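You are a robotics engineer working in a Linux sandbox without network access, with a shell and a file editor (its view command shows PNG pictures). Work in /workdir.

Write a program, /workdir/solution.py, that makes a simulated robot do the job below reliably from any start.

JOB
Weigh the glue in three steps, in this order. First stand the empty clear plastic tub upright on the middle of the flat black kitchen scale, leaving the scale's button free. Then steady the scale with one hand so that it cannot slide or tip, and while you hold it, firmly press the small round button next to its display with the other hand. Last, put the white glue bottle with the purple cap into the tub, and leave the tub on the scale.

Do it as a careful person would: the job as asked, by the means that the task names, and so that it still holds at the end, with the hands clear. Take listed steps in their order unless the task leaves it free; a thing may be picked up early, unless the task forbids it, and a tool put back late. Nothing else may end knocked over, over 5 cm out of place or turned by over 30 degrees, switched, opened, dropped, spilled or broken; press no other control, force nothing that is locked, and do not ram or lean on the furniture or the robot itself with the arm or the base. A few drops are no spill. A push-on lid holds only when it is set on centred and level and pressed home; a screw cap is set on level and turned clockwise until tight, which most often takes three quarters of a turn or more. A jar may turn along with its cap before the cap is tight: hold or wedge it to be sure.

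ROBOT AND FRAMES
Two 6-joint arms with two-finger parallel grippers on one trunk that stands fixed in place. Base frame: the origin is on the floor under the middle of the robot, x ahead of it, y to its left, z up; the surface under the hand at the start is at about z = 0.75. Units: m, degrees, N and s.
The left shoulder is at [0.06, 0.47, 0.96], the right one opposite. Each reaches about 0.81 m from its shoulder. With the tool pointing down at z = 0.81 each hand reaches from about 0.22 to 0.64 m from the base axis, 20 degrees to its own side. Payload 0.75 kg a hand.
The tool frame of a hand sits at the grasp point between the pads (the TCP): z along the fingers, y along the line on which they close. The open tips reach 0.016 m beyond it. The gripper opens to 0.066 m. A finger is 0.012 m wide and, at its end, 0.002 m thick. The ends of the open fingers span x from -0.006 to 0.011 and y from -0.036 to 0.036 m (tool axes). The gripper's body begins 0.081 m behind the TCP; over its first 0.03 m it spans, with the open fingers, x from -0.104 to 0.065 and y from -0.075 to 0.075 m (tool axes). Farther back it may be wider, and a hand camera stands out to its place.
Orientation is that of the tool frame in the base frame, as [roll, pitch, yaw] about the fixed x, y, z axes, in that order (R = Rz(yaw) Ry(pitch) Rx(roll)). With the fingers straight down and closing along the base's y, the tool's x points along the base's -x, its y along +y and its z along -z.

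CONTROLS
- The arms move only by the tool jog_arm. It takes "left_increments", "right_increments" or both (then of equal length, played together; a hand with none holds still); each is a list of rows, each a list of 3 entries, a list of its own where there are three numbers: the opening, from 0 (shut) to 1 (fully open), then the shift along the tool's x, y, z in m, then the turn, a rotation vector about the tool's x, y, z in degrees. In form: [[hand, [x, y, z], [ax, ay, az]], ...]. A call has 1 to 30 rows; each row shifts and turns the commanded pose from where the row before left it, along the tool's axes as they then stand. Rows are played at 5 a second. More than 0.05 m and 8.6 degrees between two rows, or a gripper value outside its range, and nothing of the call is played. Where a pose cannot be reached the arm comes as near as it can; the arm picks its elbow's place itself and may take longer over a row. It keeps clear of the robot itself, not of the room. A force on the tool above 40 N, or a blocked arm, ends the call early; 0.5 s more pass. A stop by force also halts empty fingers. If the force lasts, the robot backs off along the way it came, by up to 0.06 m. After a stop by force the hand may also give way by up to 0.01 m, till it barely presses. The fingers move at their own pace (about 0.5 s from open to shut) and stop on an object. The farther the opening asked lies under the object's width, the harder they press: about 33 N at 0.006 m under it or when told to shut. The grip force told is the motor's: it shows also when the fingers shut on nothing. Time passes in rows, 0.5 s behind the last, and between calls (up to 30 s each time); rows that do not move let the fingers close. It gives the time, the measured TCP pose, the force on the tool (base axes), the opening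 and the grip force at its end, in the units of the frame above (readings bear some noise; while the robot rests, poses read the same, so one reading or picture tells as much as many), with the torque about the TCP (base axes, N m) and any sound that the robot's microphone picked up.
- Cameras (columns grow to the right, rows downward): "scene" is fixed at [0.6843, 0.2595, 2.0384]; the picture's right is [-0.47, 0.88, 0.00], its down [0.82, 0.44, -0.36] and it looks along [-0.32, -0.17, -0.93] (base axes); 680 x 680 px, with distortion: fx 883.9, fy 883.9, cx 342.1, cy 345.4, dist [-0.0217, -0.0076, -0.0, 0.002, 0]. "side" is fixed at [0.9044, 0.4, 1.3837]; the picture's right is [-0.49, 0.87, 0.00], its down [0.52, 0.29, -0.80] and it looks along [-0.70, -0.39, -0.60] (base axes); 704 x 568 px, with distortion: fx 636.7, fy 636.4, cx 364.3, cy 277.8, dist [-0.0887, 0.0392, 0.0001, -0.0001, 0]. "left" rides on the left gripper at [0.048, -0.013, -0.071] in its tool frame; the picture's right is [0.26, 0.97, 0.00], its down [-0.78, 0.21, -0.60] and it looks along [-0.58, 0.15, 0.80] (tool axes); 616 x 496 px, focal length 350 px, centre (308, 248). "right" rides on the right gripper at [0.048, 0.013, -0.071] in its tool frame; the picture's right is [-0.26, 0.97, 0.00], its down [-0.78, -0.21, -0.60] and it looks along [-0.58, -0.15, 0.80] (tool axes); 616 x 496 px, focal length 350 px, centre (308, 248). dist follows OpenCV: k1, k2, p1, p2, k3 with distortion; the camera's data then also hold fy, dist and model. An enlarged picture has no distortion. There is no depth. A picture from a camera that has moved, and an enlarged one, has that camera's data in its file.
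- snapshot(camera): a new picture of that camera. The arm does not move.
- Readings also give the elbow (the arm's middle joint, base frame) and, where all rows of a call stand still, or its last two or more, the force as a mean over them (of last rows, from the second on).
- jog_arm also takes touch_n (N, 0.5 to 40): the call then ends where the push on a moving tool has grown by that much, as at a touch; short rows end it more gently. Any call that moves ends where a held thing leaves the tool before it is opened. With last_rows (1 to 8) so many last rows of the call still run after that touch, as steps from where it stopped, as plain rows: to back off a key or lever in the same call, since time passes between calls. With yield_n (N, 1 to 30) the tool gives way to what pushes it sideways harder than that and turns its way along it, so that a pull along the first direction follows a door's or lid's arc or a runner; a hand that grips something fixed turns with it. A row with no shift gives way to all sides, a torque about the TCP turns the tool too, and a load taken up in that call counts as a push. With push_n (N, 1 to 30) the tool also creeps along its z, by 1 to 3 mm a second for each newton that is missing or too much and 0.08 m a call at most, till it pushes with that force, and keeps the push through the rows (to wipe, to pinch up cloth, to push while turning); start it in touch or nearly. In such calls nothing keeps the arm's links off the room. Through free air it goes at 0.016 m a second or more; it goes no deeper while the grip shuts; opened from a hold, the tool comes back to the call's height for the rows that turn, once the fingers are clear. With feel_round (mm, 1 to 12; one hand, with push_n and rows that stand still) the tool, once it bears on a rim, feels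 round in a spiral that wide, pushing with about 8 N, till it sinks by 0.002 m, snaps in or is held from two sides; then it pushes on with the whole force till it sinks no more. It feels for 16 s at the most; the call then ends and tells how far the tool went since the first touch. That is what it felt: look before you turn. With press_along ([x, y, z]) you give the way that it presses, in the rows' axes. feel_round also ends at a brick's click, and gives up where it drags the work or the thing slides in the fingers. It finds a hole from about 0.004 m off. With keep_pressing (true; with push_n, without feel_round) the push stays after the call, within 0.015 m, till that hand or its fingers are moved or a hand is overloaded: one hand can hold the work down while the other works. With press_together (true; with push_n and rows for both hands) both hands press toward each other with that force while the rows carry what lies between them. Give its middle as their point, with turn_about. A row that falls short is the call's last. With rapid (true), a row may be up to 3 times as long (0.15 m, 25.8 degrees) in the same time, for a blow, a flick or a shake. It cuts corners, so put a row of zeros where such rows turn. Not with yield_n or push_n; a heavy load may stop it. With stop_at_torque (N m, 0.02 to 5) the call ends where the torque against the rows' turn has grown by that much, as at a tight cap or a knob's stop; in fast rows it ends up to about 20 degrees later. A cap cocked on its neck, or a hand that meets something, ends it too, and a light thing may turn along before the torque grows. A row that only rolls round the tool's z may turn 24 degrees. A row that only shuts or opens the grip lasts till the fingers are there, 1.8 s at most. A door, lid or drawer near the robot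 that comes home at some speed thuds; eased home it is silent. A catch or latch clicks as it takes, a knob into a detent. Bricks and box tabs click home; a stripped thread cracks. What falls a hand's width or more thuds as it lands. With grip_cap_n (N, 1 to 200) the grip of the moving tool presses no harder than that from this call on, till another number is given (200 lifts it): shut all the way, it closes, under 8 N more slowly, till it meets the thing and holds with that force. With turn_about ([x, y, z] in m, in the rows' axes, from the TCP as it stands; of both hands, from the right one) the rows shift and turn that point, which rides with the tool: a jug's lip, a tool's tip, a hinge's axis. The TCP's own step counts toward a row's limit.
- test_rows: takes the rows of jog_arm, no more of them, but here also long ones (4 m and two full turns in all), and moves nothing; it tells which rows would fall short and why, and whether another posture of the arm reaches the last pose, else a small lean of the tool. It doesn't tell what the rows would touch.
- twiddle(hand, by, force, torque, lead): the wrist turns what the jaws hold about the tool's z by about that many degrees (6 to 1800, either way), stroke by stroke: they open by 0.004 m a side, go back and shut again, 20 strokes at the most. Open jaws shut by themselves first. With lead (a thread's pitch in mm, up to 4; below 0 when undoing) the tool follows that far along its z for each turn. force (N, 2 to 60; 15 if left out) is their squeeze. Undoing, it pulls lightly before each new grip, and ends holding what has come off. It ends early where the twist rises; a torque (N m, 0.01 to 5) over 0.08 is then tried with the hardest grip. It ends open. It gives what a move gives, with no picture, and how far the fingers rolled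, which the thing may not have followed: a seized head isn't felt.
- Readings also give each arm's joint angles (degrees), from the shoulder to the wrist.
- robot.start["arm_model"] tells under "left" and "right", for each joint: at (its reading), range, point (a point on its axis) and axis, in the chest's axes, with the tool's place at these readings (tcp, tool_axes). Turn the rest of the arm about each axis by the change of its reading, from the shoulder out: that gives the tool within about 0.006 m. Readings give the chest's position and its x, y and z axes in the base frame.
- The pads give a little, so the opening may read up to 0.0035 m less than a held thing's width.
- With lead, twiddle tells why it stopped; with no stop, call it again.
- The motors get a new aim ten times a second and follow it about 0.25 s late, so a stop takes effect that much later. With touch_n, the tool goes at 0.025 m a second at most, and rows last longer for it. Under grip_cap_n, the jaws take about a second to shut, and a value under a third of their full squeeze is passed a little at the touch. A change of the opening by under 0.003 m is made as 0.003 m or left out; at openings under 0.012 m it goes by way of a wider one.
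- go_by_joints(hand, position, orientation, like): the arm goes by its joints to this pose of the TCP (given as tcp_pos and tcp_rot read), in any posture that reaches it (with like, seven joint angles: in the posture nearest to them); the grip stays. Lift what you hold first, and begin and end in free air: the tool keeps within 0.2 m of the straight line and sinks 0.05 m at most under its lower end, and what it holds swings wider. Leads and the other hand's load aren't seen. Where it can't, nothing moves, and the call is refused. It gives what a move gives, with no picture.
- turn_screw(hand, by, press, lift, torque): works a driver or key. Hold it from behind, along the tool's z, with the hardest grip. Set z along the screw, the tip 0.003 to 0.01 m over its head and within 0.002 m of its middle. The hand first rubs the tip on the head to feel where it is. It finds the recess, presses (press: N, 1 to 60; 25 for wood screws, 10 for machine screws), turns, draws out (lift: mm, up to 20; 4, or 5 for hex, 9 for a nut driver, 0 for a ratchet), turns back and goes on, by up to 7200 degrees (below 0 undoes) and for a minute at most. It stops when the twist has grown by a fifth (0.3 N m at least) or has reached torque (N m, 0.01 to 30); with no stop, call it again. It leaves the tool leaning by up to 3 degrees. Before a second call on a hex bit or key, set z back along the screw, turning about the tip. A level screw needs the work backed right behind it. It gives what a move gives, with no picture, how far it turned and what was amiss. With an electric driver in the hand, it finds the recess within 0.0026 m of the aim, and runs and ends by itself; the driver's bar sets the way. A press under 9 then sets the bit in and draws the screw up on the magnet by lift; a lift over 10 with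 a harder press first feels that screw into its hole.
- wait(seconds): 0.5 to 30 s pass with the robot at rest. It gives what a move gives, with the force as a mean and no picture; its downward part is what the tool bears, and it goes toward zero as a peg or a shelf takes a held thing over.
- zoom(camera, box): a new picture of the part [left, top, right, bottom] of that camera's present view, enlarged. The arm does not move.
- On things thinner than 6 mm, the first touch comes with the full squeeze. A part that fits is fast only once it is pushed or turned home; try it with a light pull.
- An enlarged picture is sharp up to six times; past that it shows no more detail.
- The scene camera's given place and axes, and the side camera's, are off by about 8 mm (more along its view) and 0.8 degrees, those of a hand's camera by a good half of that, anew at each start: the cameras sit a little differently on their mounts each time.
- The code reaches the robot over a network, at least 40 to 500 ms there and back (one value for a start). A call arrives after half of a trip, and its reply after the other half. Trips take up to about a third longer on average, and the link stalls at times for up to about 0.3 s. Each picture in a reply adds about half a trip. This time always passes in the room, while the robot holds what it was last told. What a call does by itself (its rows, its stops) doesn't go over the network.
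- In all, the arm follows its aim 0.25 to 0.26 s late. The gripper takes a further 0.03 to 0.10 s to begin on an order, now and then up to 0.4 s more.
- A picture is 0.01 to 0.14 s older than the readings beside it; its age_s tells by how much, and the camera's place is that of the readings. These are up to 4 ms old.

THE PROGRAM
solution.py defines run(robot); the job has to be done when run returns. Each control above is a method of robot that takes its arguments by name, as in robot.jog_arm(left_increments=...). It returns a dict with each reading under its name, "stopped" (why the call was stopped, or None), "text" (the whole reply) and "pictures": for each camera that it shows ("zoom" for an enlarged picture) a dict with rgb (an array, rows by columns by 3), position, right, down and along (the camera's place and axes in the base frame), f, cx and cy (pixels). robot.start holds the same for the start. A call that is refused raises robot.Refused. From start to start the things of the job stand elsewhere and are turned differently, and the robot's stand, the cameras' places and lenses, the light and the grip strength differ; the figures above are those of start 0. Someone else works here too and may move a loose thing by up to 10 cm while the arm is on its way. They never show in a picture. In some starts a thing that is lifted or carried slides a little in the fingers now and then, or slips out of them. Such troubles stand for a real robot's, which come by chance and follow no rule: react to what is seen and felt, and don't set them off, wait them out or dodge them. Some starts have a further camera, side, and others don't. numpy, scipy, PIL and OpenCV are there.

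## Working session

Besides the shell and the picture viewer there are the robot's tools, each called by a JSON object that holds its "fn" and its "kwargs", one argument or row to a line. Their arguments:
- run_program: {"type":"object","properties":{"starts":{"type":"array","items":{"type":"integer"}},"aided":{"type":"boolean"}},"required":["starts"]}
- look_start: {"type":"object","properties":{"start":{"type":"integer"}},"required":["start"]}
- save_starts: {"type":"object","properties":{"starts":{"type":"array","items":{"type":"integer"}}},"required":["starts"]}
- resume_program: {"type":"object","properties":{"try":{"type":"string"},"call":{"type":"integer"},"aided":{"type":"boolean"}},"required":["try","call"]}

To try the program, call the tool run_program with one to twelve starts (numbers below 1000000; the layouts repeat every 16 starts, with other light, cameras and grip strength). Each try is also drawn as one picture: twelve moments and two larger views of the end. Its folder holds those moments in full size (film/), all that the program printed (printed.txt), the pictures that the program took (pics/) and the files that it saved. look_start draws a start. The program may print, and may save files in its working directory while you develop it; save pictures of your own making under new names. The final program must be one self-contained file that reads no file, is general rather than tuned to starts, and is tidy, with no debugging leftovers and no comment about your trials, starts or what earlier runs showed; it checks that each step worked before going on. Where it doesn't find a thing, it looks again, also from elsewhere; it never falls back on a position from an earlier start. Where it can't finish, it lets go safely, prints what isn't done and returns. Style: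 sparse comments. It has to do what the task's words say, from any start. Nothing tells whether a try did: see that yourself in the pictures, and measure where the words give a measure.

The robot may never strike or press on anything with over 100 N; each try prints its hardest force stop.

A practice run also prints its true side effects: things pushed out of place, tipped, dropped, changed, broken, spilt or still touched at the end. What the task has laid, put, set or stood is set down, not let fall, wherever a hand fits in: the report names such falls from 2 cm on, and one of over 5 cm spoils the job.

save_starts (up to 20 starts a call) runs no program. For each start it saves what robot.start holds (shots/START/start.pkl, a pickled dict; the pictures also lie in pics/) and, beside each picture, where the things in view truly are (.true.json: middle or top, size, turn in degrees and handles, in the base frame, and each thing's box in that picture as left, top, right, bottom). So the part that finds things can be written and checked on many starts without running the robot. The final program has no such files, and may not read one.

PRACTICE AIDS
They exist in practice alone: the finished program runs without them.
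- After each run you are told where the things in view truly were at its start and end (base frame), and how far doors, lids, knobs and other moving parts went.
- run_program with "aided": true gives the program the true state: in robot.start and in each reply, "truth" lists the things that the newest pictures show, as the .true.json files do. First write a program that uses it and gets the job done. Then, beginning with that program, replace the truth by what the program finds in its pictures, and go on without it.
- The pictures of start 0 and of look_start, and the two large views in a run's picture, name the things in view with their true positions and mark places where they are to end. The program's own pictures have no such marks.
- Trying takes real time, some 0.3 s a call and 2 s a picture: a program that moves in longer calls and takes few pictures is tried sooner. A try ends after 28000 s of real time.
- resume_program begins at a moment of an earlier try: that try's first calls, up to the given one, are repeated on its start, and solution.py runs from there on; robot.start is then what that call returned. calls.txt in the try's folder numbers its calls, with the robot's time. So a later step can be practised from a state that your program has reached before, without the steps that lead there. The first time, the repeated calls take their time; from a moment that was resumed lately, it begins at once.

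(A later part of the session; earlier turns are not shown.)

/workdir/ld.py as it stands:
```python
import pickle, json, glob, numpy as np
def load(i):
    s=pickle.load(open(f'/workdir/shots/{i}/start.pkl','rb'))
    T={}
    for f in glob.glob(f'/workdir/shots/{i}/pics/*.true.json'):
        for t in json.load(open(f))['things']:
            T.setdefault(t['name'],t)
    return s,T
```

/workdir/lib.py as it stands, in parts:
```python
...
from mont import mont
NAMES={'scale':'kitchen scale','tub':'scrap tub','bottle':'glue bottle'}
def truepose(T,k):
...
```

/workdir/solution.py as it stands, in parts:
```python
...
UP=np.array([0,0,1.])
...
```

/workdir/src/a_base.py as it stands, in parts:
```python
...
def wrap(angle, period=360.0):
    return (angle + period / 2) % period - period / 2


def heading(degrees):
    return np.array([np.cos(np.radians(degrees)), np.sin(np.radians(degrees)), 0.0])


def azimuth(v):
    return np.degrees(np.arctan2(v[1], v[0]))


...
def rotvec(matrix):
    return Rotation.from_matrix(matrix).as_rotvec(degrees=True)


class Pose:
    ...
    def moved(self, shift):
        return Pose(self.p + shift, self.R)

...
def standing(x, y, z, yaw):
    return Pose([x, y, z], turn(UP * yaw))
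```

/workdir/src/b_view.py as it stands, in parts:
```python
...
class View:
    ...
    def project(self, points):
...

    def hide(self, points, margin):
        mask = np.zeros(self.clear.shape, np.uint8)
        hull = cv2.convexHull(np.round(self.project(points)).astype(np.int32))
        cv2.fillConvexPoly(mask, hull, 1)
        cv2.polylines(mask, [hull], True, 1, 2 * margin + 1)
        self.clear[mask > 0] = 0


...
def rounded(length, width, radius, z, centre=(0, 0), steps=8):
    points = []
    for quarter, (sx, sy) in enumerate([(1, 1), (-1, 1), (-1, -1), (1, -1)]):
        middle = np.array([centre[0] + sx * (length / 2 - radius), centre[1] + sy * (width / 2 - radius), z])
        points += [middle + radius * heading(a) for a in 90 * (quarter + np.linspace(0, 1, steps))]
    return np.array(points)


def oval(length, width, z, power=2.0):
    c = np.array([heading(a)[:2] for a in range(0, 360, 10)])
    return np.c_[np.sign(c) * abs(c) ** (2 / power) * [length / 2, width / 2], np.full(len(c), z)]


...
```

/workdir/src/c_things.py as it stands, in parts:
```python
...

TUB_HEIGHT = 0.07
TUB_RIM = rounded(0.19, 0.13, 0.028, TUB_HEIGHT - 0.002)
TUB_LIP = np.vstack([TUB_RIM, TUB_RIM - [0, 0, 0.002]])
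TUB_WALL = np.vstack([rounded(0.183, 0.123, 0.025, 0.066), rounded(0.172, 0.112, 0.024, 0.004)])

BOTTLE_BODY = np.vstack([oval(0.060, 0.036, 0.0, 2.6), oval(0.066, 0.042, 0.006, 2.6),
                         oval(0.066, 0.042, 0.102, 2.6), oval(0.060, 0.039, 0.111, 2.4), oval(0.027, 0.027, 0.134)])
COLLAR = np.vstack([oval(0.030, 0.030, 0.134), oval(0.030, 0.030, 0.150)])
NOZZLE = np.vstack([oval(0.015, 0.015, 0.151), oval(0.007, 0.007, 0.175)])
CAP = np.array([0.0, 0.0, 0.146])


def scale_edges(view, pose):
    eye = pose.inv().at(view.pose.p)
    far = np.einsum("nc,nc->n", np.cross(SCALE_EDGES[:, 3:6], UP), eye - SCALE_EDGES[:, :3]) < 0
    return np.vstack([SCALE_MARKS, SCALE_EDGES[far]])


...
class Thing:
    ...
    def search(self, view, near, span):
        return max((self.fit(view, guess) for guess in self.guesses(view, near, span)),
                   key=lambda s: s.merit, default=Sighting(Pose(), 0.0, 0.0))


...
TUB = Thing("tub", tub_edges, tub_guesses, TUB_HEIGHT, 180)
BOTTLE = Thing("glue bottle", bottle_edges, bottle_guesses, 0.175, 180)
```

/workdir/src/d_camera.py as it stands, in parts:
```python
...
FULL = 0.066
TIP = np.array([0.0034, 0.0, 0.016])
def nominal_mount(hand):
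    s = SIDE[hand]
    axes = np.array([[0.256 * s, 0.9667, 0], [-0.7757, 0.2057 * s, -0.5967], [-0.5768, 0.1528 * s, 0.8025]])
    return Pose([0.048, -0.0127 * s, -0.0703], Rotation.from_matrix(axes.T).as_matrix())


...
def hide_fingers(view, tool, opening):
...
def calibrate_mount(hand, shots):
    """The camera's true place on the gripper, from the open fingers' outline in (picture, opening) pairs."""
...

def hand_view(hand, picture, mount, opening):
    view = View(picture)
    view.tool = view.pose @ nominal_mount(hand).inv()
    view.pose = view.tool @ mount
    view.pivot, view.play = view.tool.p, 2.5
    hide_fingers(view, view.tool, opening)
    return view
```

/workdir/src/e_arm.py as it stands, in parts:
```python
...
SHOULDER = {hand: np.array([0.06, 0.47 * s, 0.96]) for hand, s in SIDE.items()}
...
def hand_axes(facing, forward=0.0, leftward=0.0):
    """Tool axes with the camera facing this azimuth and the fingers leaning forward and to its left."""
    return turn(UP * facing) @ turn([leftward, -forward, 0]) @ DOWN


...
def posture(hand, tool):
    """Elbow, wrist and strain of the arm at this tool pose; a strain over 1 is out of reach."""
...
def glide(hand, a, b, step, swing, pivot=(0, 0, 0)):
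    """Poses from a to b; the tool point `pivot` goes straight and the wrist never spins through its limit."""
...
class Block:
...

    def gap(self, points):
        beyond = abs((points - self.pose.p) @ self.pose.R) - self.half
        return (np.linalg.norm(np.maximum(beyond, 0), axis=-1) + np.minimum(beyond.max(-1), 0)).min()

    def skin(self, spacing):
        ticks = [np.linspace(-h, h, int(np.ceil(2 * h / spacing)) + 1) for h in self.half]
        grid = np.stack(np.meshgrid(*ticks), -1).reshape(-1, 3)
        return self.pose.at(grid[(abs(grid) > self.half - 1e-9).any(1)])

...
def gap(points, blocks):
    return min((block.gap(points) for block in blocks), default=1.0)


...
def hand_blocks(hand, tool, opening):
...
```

View /workdir/start0/pics/000_scene.png

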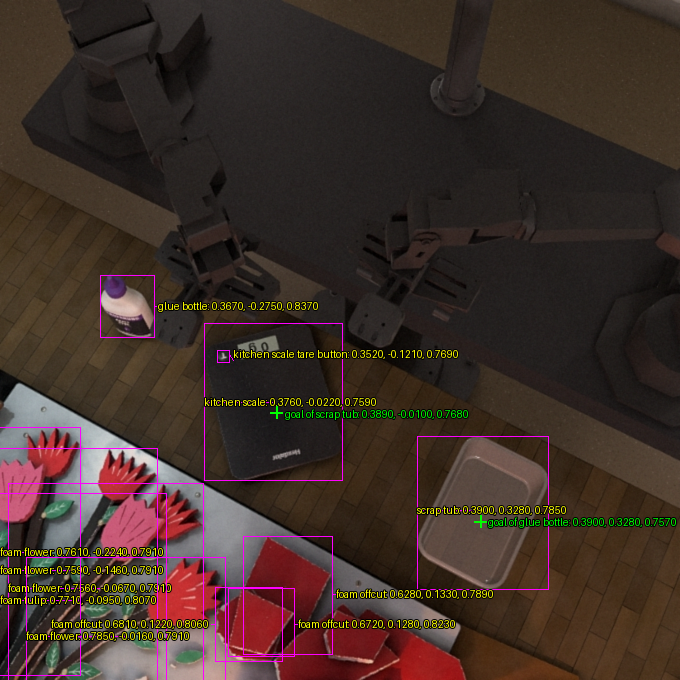

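View /workdir/start0/pics/000_side.png

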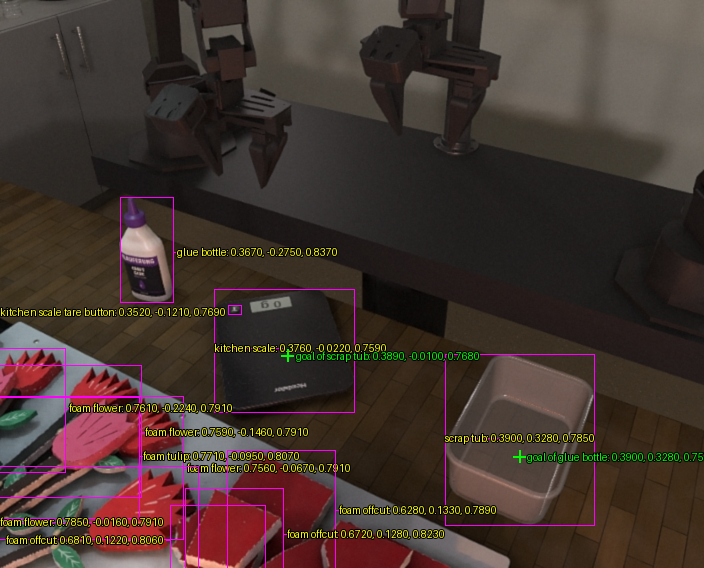

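```bash
cd /workdir && python - <<'EOF'
import re
s=open('src/c_things.py').read()
a=s.index('TUB_HEIGHT = 0.07'); b=s.index('def scale_edges')
s=s[:a]+'''TUB_HEIGHT = 0.07
TUB_RIM = rounded(0.19, 0.13, 0.0262, 0.069)
TUB_LIP = np.vstack([TUB_RIM, TUB_RIM - [0, 0, 0.0013]])
TUB_WALL = np.vstack([rounded(0.1824, 0.1224, 0.0224, 0.0677), rounded(0.172, 0.112, 0.0222, 0.004),
                      rounded(0.160, 0.100, 0.016, 0.0)])

BOTTLE_BODY = np.vstack([oval(0.060, 0.036, 0.0, 2.6), oval(0.066, 0.042, 0.0055, 2.6), oval(0.066, 0.042, 0.0945, 2.6),
                         oval(0.060, 0.040, 0.102, 2.6), oval(0.020, 0.020, 0.133)])
COLLAR = np.vstack([oval(0.0292, 0.0292, 0.133), oval(0.0292, 0.0292, 0.148)])
NOZZLE = np.vstack([oval(0.017, 0.017, 0.148), oval(0.0065, 0.0065, 0.175)])
CAP = np.array([0.0, 0.0, 0.146])


'''+s[b:]
open('src/c_things.py','w').write(s)
from ld import load
s,T=load(0)
for k in ['scrap tub','kitchen scale','kitchen scale pan','kitchen scale tare button','glue bottle']: print(T[k])
print([k for k in T])
print(s['text'][:1500])
EOF
cat > devlog.py <<'EOF'


# ---- development only
import pickle as _pickle, time as _time
_LOG = open('trace.txt', 'w')
def note(*a):
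    print(*[np.round(x, 4).tolist() if isinstance(x, np.ndarray) else round(float(x), 4) if isinstance(x, (float, np.floating)) else x for x in a], file=_LOG, flush=True)
class Spy:
    def __init__(s, robot):
        s._r = robot; s.start = robot.start; s.Refused = robot.Refused; s.n = 0; s.truth = robot.start.get('truth'); s.pics = 0; s.last = robot.start
    def __getattr__(s, name):
        f = getattr(s._r, name)
        def call(**kw):
            s.n += 1
            r = f(**kw)
            s.last = r
            if r.get('truth'): s.truth = r['truth']
            opts = {k: (len(v) if k.endswith('increments') else v) for k, v in kw.items()}
            if name in ('snapshot', 'zoom'):
                s.pics += 1
                note(f'  #{s.n}', name, opts)
            else:
                hs = [h for h in SIDE if h + '_increments' in kw or kw.get('hand') == h] or list(SIDE)
                note(f'  #{s.n}', name, opts, 't', r.get('clock'), *[f"{h[0]} {r.get(h+'_tcp_pos')} F{r.get(h+'_contact_force')} o{r.get(h+'_opening')} g{r.get(h+'_grip_force')}" for h in hs], 'STOP ' + str(r['stopped']) if r.get('stopped') else '')
                extra = [l for l in r['text'].split('\n') if not l.startswith(('clock', 'left_', 'right_', 'chest')) and l.strip()]
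                if extra: note('      |', ' / '.join(extra)[:400])
            return r
        return call
def true_thing(spy, name):
    for t in spy.truth or []:
        if t['name'] == name: return t
def true_pose(spy, name):
    t = true_thing(spy, name)
    return t and standing(*t['centre'][:2], t['foot_top_z'][0], t['yaw'])
EOF
```

```text
{'name': 'scrap tub', 'centre': [0.39, 0.328, 0.785], 'size': [0.19, 0.13, 0.07], 'yaw': -180.0, 'tilt': 0, 'foot_top_z': [0.75, 0.82], 'box': [445, 354, 594, 525]}
{'name': 'kitchen scale', 'centre': [0.376, -0.022, 0.759], 'size': [0.17, 0.22, 0.018], 'yaw': -46.0, 'tilt': 0, 'foot_top_z': [0.75, 0.768], 'box': [214, 289, 354, 412]}
{'name': 'kitchen scale pan', 'top': [0.389, -0.01, 0.768], 'size': [0.146, 0.14], 'yaw': -46.0}
{'name': 'kitchen scale tare button', 'centre': [0.352, -0.121, 0.769], 'handles': [[0.352, -0.121, 0.771]], 'moves': 'slides', 'axis': [0.0, 0.0, -1.0], 'now': -0.0, 'shut_open': [0.0, 0.002], 'box': [228, 305, 241, 314]}
{'name': 'glue bottle', 'centre': [0.367, -0.275, 0.837], 'size': [0.066, 0.042, 0.175], 'yaw': 103.0, 'tilt': 0, 'foot_top_z': [0.75, 0.925], 'box': [120, 197, 173, 302]}
['scrap tub', 'kitchen scale pan', 'kitchen scale', 'kitchen scale tare button', 'glue bottle', 'foam flower', 'foam tulip', 'foam offcut']
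clock: 0.0
left_tcp_pos: [0.2613, 0.1274, 1.0719]
left_tcp_rot: [179.3, -0.3, 180.0]
left_contact_force: [-1.1, 0.5, -0.2]
left_torque: [-0.06, -0.01, 0.01]
left_opening: 0.0659
left_grip_force: 0.1
left_joint angles: [59.6, 8.1, 0.0, 77.6, -0.1, 95.2, 59.6]
left_elbow: [0.1109, 0.383, 1.2491]
right_tcp_pos: [0.3441, -0.0827, 1.0046]
right_tcp_rot: [-179.3, -0.5, -179.9]
right_contact_force: [0.3, 0.0, 0.7]
right_torque: [-0.02, 0.05, -0.03]
right_opening: 0.0659
right_grip_force: 0.0
right_joint angles: [53.7, 25.6, 0.0, 64.5, 0.0, 90.7, 53.6]
right_elbow: [0.1679, -0.3221, 1.2049]
chest position: [-0.0, 0.0, 0.9602]
chest axes: [[1.0, 0.0, 0.0], [0.0, 1.0, 0.0], [0.0, 0.0, 1.0]]
```

```bash
cd /workdir && python - <<'EOF'
s=open('src/e_arm.py').read()
s=s.replace('''    def gap(self, points):
        beyond = abs((points - self.pose.p) @ self.pose.R) - self.half
        return (np.linalg.norm(np.maximum(beyond, 0), axis=-1) + np.minimum(beyond.max(-1), 0)).min()
''','''    def gaps(self, points):
        beyond = abs((points - self.pose.p) @ self.pose.R) - self.half
        return np.linalg.norm(np.maximum(beyond, 0), axis=-1) + np.minimum(beyond.max(-1), 0)
''')
s=s.replace("min((block.gap(points) for block in blocks), default=1.0)","min((block.gaps(points).min() for block in blocks), default=1.0)")
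open('src/e_arm.py','w').write(s)
EOF
cat > src/f_rig.py <<'EOF'


# ---------------------------------------------------------------- the robot

class Arm:
    """One arm. Its poses are the readings, corrected by what its camera has shown about them."""

    def __init__(self, rig, hand):
        self.rig, self.hand, self.grip = rig, hand, 1.0
        self.mount, self.bias, self.offset = nominal_mount(hand), np.eye(3), np.zeros(3)
        self.rest = Pose([0.30, 0.60 * SIDE[hand], 1.08], hand_axes(20 * SIDE[hand]))

    def read(self, name):
        return self.rig.readings[f"{self.hand}_{name}"]

    def corrected(self, pose):
        return Pose(pose.p + self.offset, self.bias @ pose.R)

    @property
    def pose(self):
        axes = Rotation.from_euler("xyz", self.read("tcp_rot"), degrees=True).as_matrix()
        return self.corrected(Pose(self.read("tcp_pos"), axes))

    @property
    def opening(self):
        return max(self.read("opening"), 0.0)

    def blocks(self):
        return hand_blocks(self.hand, self.pose, self.opening)

    def play(self, poses, **options):
        """Run through these poses; returns why the arm was stopped, or None."""
        rows = [[self.grip, (a.R.T @ self.bias @ (b.p - a.p)).tolist(), rotvec(a.R.T @ b.R).tolist()]
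                for a, b in zip([self.pose, *poses], poses)]
        for first in range(0, len(rows), 30):
            self.rig.readings = self.rig.robot.jog_arm(**{f"{self.hand}_increments": rows[first:first + 30]}, **options)
            if self.rig.readings["stopped"]:
                return self.rig.readings["stopped"]

    def route(self, goals, step=0.04, pivot=(0, 0, 0)):
        return [pose for a, b in zip([self.pose, *goals], goals)
                for pose in glide(self.hand, a, b, step, min(200 * step, 7.5), pivot)]

    def go(self, *goals, step=0.04, pivot=(0, 0, 0), **options):
        return self.play(self.route(goals, step, pivot), **options)

    def settle(self, goal, tolerance=0.003):
        for _ in range(4):
            if np.linalg.norm(goal.p - self.pose.p) < tolerance or self.go(goal, step=0.015):
                break
        return np.linalg.norm(goal.p - self.pose.p)

    def set_grip(self, grip, **options):
        self.grip = grip
        self.play([self.pose] * 2, **options)


class Rig:
    def __init__(self, robot):
        self.robot, self.readings = robot, robot.start
        self.arms = {hand: Arm(self, hand) for hand in SIDE}
        self.fixed = {name: Pose() for name in ("scene", "side") if name in robot.start["pictures"]}
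        self.frames = {name: View(picture) for name, picture in robot.start["pictures"].items()}

    def other(self, arm):
        return next(a for a in self.arms.values() if a is not arm)

    def box_round(self, camera, points):
        """The part of a camera's picture that holds these points, or None if that is most of it."""
        frame = self.frames[camera]
        if camera in self.arms:
            frame.pose = self.arms[camera].pose @ self.arms[camera].mount
        else:
            points = self.fixed[camera].inv().at(points)
        size, uv = np.array(frame.clear.shape[::-1]), frame.project(points)
        low, high = np.clip(uv.min(0), 0, size), np.clip(uv.max(0), 0, size)
        half = np.maximum((high - low) / 2, size.min() / 10)
        middle = np.clip((low + high) / 2, half, size - half)
        if (2 * half / size).max() < 0.8:
            return [int(v) for v in (*(middle - half), *(middle + half))]

    def view(self, camera, points=None):
        """A new picture in the common frame, enlarged round the points, with the arms masked out."""
        box = None if points is None else self.box_round(camera, points)
        if box:
            picture = self.robot.zoom(camera=camera, box=box)["pictures"]["zoom"]
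        else:
            picture = self.robot.snapshot(camera=camera)["pictures"][camera]
        view, arm = View(picture), self.arms.get(camera)
        if arm:
            tool = arm.corrected(view.pose @ nominal_mount(camera).inv())
            view.pose, view.pivot, view.play = tool @ arm.mount, tool.p, 1.0
            hide_fingers(view, tool, arm.opening)
        else:
            view.pose = self.fixed[camera] @ view.pose
        for block in (b for a in self.arms.values() if a is not arm for b in a.blocks()):
            view.hide(block.skin(1.0), 3)
        return view
EOF
python - <<'EOF'
s=open('/workdir/src/d_camera.py').read()
s=s[:s.index('\n\ndef hand_view')]
open('/workdir/src/d_camera.py','w').write(s)
s=open('/workdir/src/b_view.py').read()
s=s.replace('''    def hide(self, points, margin):
        mask''','''    def hide(self, points, margin):
        if ((points - self.pose.p) @ self.pose.R[:, 2]).max() < 0.01:
            return
        mask''')
open('/workdir/src/b_view.py','w').write(s)
EOF
cat > build.sh <<'EOF'
#!/bin/bash
# build.sh exp.py  -> solution.py = src + devlog + exp
cd /workdir; cat src/[a-z]_*.py devlog.py "$@" > solution.py; python -m py_compile solution.py && echo built
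EOF
chmod +x build.sh
cat > exp2.py <<'EOF'


def look_from(hand, target, distance, elevation, az):
    """Tool pose whose camera has the target in the clear upper part of its picture."""
    eye = target + distance * (np.sin(np.radians(elevation)) * UP - np.cos(np.radians(elevation)) * heading(az))
    R = hand_axes(az + 12 * SIDE[hand] * -1, 90 - elevation - 22)
    return Pose(eye - R @ nominal_mount(hand).p, R)

def save(view, name):
    cv2.imwrite(name + '.png', view.rgb[..., ::-1])

def run(robot):
    robot = Spy(robot); rig = Rig(robot); L, Rr = rig.arms['left'], rig.arms['right']
    for arm in rig.arms.values():
        arm.go(arm.rest)
        arm.mount, q = calibrate_mount(arm.hand, [(robot.start['pictures'][arm.hand], FULL), (robot.snapshot(camera=arm.hand)['pictures'][arm.hand], arm.opening)])
        note('mount', arm.mount.p, q)
    v = rig.view('scene')
    found = {}
    for th, n in ((SCALE, 'kitchen scale'), (TUB, 'scrap tub'), (BOTTLE, 'glue bottle')):
        s = th.search(v, np.array([0.4, 0, TABLE]), np.array([0.25, 0.6])); found[th] = s.pose
        note(th.name, s.pose.p, s.pose.yaw, s.found, s.seen, 'true', true_pose(robot, n).p, true_pose(robot, n).yaw)
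    T = {th: true_pose(robot, n) for th, n in ((SCALE, 'kitchen scale'), (TUB, 'scrap tub'), (BOTTLE, 'glue bottle'))}
    S = T[SCALE]
    for arm in rig.arms.values():
        goal = look_from(arm.hand, S.at(PAN), 0.36, 50, azimuth(S.p - SHOULDER[arm.hand]))
        note('strain', posture(arm.hand, goal)[2])
        arm.go(goal); arm.settle(goal, 0.01)
        v = rig.view(arm.hand, S.at(rounded(.25, .3, .02, .01))); v.play = 3
        s = SCALE.search(v, S.p, np.array([.04, .04]))
        note(arm.hand, s.pose.p, rotvec(S.R @ s.pose.R.T), s.found, s.seen)
        arm.bias = S.R @ s.pose.R.T
        arm.offset = S.p - (v.pivot + arm.bias @ (s.pose.p - v.pivot))
        note('offset', arm.offset)
        if arm is L: arm.go(arm.rest)
    # tub by its near long wall
    B = T[TUB]
    wall = B.at([0, 0.060 * np.sign(-B.R[0, 1]), 0.057]); face = azimuth(B.R[:, 0]); face = face if abs(wrap(face + 60)) < 90 else face + 180
    G = Pose(wall, hand_axes(face, 15))
    note('strain', posture('left', G)[2])
    L.go(G.moved(UP * .1)); L.settle(G.moved(UP * .1))
    v = rig.view('left'); s = TUB.search(v, B.p, np.array([.12, .12])); note('tub', s.pose.p, s.pose.yaw, s.pose.lean, s.found, s.seen)
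    L.go(G.moved(UP * .045)); L.settle(G.moved(UP * .045))
    v = rig.view('left'); s = TUB.fit(v, s.pose); note('tub', s.pose.p, s.pose.yaw, s.pose.lean, s.found, s.seen)
    L.go(G, step=0.01, touch_n=8); L.settle(G)
    v = rig.view('left'); s = TUB.fit(v, s.pose); note('tub', s.pose.p, s.pose.yaw, s.pose.lean, s.found, s.seen)
    L.set_grip(0.0)
    v = rig.view('left'); s = TUB.fit(v, s.pose, tip=4); note('tub', s.pose.p, s.pose.yaw, s.pose.lean, s.found, s.seen, true_thing(robot, 'scrap tub'))
    held = L.pose.inv() @ B
    L.go(G.moved(UP * .04), step=0.015); L.settle(G.moved(UP * .04))
    v = rig.view('left'); s = TUB.fit(v, L.pose @ held, tip=4); note('tub', s.pose.p, s.pose.yaw, s.pose.lean, s.found, s.seen, true_thing(robot, 'scrap tub'))
    rig.view('side')
    yaw = S.yaw if abs(wrap(S.yaw - B.yaw)) < 90 else S.yaw + 180
    goal = standing(*S.at(PAN), yaw)
    P = goal @ held.inv()
    note('strain', posture('left', P)[2])
    L.go(P.moved(UP * .022), step=0.025, pivot=held.p); L.settle(P.moved(UP * .022))
    v = rig.view('right', S.at(np.vstack([rounded(.25, .3, .02, .01), rounded(.25, .2, .02, .12)])))
    s = TUB.fit(v, L.pose @ held, tip=4); note('tub', s.pose.p, s.pose.yaw, s.pose.lean, s.found, s.seen, true_thing(robot, 'scrap tub'))
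    v.hide(s.pose.at(np.vstack([TUB_LIP, TUB_WALL])), 3)
    s = SCALE.fit(v, S); note('scale', s.pose.p, s.pose.yaw, s.pose.lean, s.found, s.seen)
    rig.view('left')
    for k in range(10):
        if L.go(L.pose.moved(UP * -.004), step=0.004, touch_n=4): note('touched')
    rig.view('right')
    L.set_grip(0.6)
    L.go(L.pose.moved(UP * .08), step=0.02); L.go(L.rest)
    v = rig.view('scene', S.at(rounded(.3, .3, .02, .05)))
    note(true_thing(robot, 'scrap tub'))
    # hold and press
    L.set_grip(0.0); Rr.set_grip(0.0)
    R = hand_axes(S.yaw + 90, 0, 22); H = Pose(S.at([-.06, -.086, SCALE_TOP]) - R @ TIP, R)
    R = hand_axes(S.yaw + 90, 0, -22); K = Pose(S.at(BUTTON) - R @ TIP, R)
    note('strain', posture('left', H)[2], posture('right', K)[2])
    L.go(H.moved(UP * .17), H.moved(UP * .04)); L.settle(H.moved(UP * .04))
    v = rig.view('left'); s = SCALE.fit(v, S); note('scale', s.pose.p, s.pose.yaw, s.pose.lean, s.found, s.seen)
    L.go(H.moved(UP * .008), step=.01); L.settle(H.moved(UP * .008))
    try:
        L.play([L.pose] * 10, push_n=10, keep_pressing=True, press_along=(L.pose.R.T @ L.bias @ -UP).tolist())
    except robot.Refused as e:
        note('refused', e); L.play([L.pose] * 10, push_n=10, keep_pressing=True)
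    note('tip', S.inv().at(L.pose.at(TIP)))
    rig.view('left')
    Rr.go(K.moved(UP * .17), K.moved(UP * .04)); Rr.settle(K.moved(UP * .04))
    v = rig.view('right'); s = SCALE.fit(v, S); note('scale', s.pose.p, s.pose.yaw, s.pose.lean, s.found, s.seen)
    Rr.go(K.moved(UP * .012), step=.01); Rr.settle(K.moved(UP * .012))
    v = rig.view('right'); s = SCALE.fit(v, S); note('scale', s.pose.p, s.pose.yaw, s.pose.lean, s.found, s.seen, 'tip', s.pose.inv().at(Rr.pose.at(TIP)))
    try:
        Rr.play([Rr.pose] * 10, push_n=12, keep_pressing=True, press_along=(Rr.pose.R.T @ Rr.bias @ -UP).tolist())
    except robot.Refused as e:
        note('refused', e); Rr.play([Rr.pose] * 10, push_n=12, keep_pressing=True)
    v = rig.view('right'); s = SCALE.fit(v, S); note('scale', s.pose.p, s.pose.yaw, s.pose.lean, s.found, s.seen, 'tip', s.pose.inv().at(Rr.pose.at(TIP)), true_thing(robot, 'kitchen scale tare button'))
    note('left', L.read('tcp_pos'), L.read('contact_force'))
    rig.view('side')
    Rr.go(K.moved(UP * .05), step=.015)
    rig.view('right')
    L.go(H.moved(UP * .17), step=.02); L.go(L.rest)
    Rr.go(K.moved(UP * .25)); Rr.set_grip(1.0)
    # bottle by its collar
    C = T[BOTTLE]; G = Pose(C.at([0, 0, .139]), hand_axes(azimuth(C.p - SHOULDER['right']), 30))
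    Rr.go(G.moved(UP * .1 - .06 * G.R[:, 2]), G.moved(-.08 * G.R[:, 2])); Rr.settle(G.moved(-.08 * G.R[:, 2]))
    v = rig.view('right'); s = BOTTLE.search(v, C.p, np.array([.12, .12])); note('bottle', s.pose.p, s.pose.yaw, s.pose.lean, s.found, s.seen, true_thing(robot, 'glue bottle'))
    G = Pose(s.pose.at([0, 0, .139]), G.R)
    Rr.go(G, step=.012); Rr.settle(G)
    v = rig.view('right'); s = BOTTLE.fit(v, s.pose); note('bottle', s.pose.p, s.pose.yaw, s.pose.lean, s.found, s.seen)
    Rr.set_grip(0.0)
    held = Rr.pose.inv() @ C
    Rr.go(G.moved(UP * .115), step=.015); Rr.settle(G.moved(UP * .115))
    v = rig.view('right'); s = BOTTLE.fit(v, Rr.pose @ held, tip=4); note('bottle', s.pose.p, s.pose.yaw, s.pose.lean, s.found, s.seen, true_thing(robot, 'glue bottle'))
    rig.view('side')
    P = standing(*S.at(PAN + [0, 0, .002]), C.yaw + azimuth(S.p - SHOULDER['right']) - azimuth(C.p - SHOULDER['right'])) @ held.inv()
    note('strain', posture('right', P.moved(UP * .095))[2])
    Rr.go(P.moved(UP * .095), step=.025); Rr.settle(P.moved(UP * .095))
    Rr.go(P.moved(UP * .02), step=.015); Rr.settle(P.moved(UP * .02))
    rig.view('right'); note(true_thing(robot, 'glue bottle'))
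    Rr.go(P.moved(UP * -.015), step=.004, touch_n=5)
    rig.view('side'); note(true_thing(robot, 'glue bottle'))
    Rr.set_grip(1.0)
    Rr.go(Rr.pose.moved(-.08 * Rr.pose.R[:, 2]), step=.02); Rr.go(Rr.rest)
    rig.view('scene', S.at(rounded(.3, .3, .02, .05)))
EOF
./build.sh exp2.py
```

```text
built
```

{"fn": "run_program", "kwargs": {
  "starts": [0],
  "aided": true
}}

```text
start 0: the program ran to its end; ended at 138 s after 101 calls; force stops 1, the hardest at 40 N; side effects: none; picture: runs/005_start0/film.png
truly, at the start (base frame, m): scrap tub middle [0.39, 0.328, 0.785], turned -180.0 degrees; kitchen scale pan top [0.389, -0.01, 0.768], turned -46.0 degrees; kitchen scale middle [0.376, -0.022, 0.759], turned -46.0 degrees; kitchen scale tare button middle [0.352, -0.121, 0.769], slid to -0.0 (shut 0.0, open 0.002); glue bottle middle [0.367, -0.275, 0.837], turned 103.0 degrees; foam flower middle [0.756, -0.067, 0.791], turned 90.0 degrees; foam flower middle [0.759, -0.146, 0.791], turned 90.0 degrees; foam tulip middle [0.771, -0.095, 0.807], turned 90.0 degrees; foam offcut middle [0.628, 0.133, 0.789], turned 2.0 degrees; foam offcut middle [0.672, 0.128, 0.823], turned 94.0 degrees; foam flower middle [0.761, -0.224, 0.791], turned 90.0 degrees; foam offcut middle [0.681, 0.122, 0.806], turned 67.0 degrees; foam flower middle [0.785, -0.016, 0.791], turned 90.0 degrees
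truly, at the end (base frame, m): scrap tub middle [0.394, -0.006, 0.803], turned 134.0 degrees; kitchen scale pan top [0.389, -0.01, 0.768], turned -46.0 degrees; kitchen scale middle [0.376, -0.022, 0.759], turned -46.0 degrees; kitchen scale tare button middle [0.352, -0.121, 0.769], slid to -0.0 (shut 0.0, open 0.002); glue bottle middle [0.392, -0.013, 0.859], turned 123.0 degrees; unpainted foam flower head middle [0.47, 0.711, 0.759], turned 104.0 degrees; flat paint brush middle [0.375, 0.79, 0.755], turned 92.0 degrees; pencil middle [0.45, -0.84, 0.754], turned 96.0 degrees; wooden box lid middle [0.65, -0.526, 0.819], turned to -0.0 degrees (shut 0.0, open 100.0)
truly, parts that move: kitchen scale tare button slides from 0 (shut) to 2 (open) mm: -0 at the start, -0 to -0 on the way, -0 at the end; wooden box lid turns from 0 (shut) to 100 (open) degrees: -0 at the start, -0 to -0 on the way, -0 at the end
```

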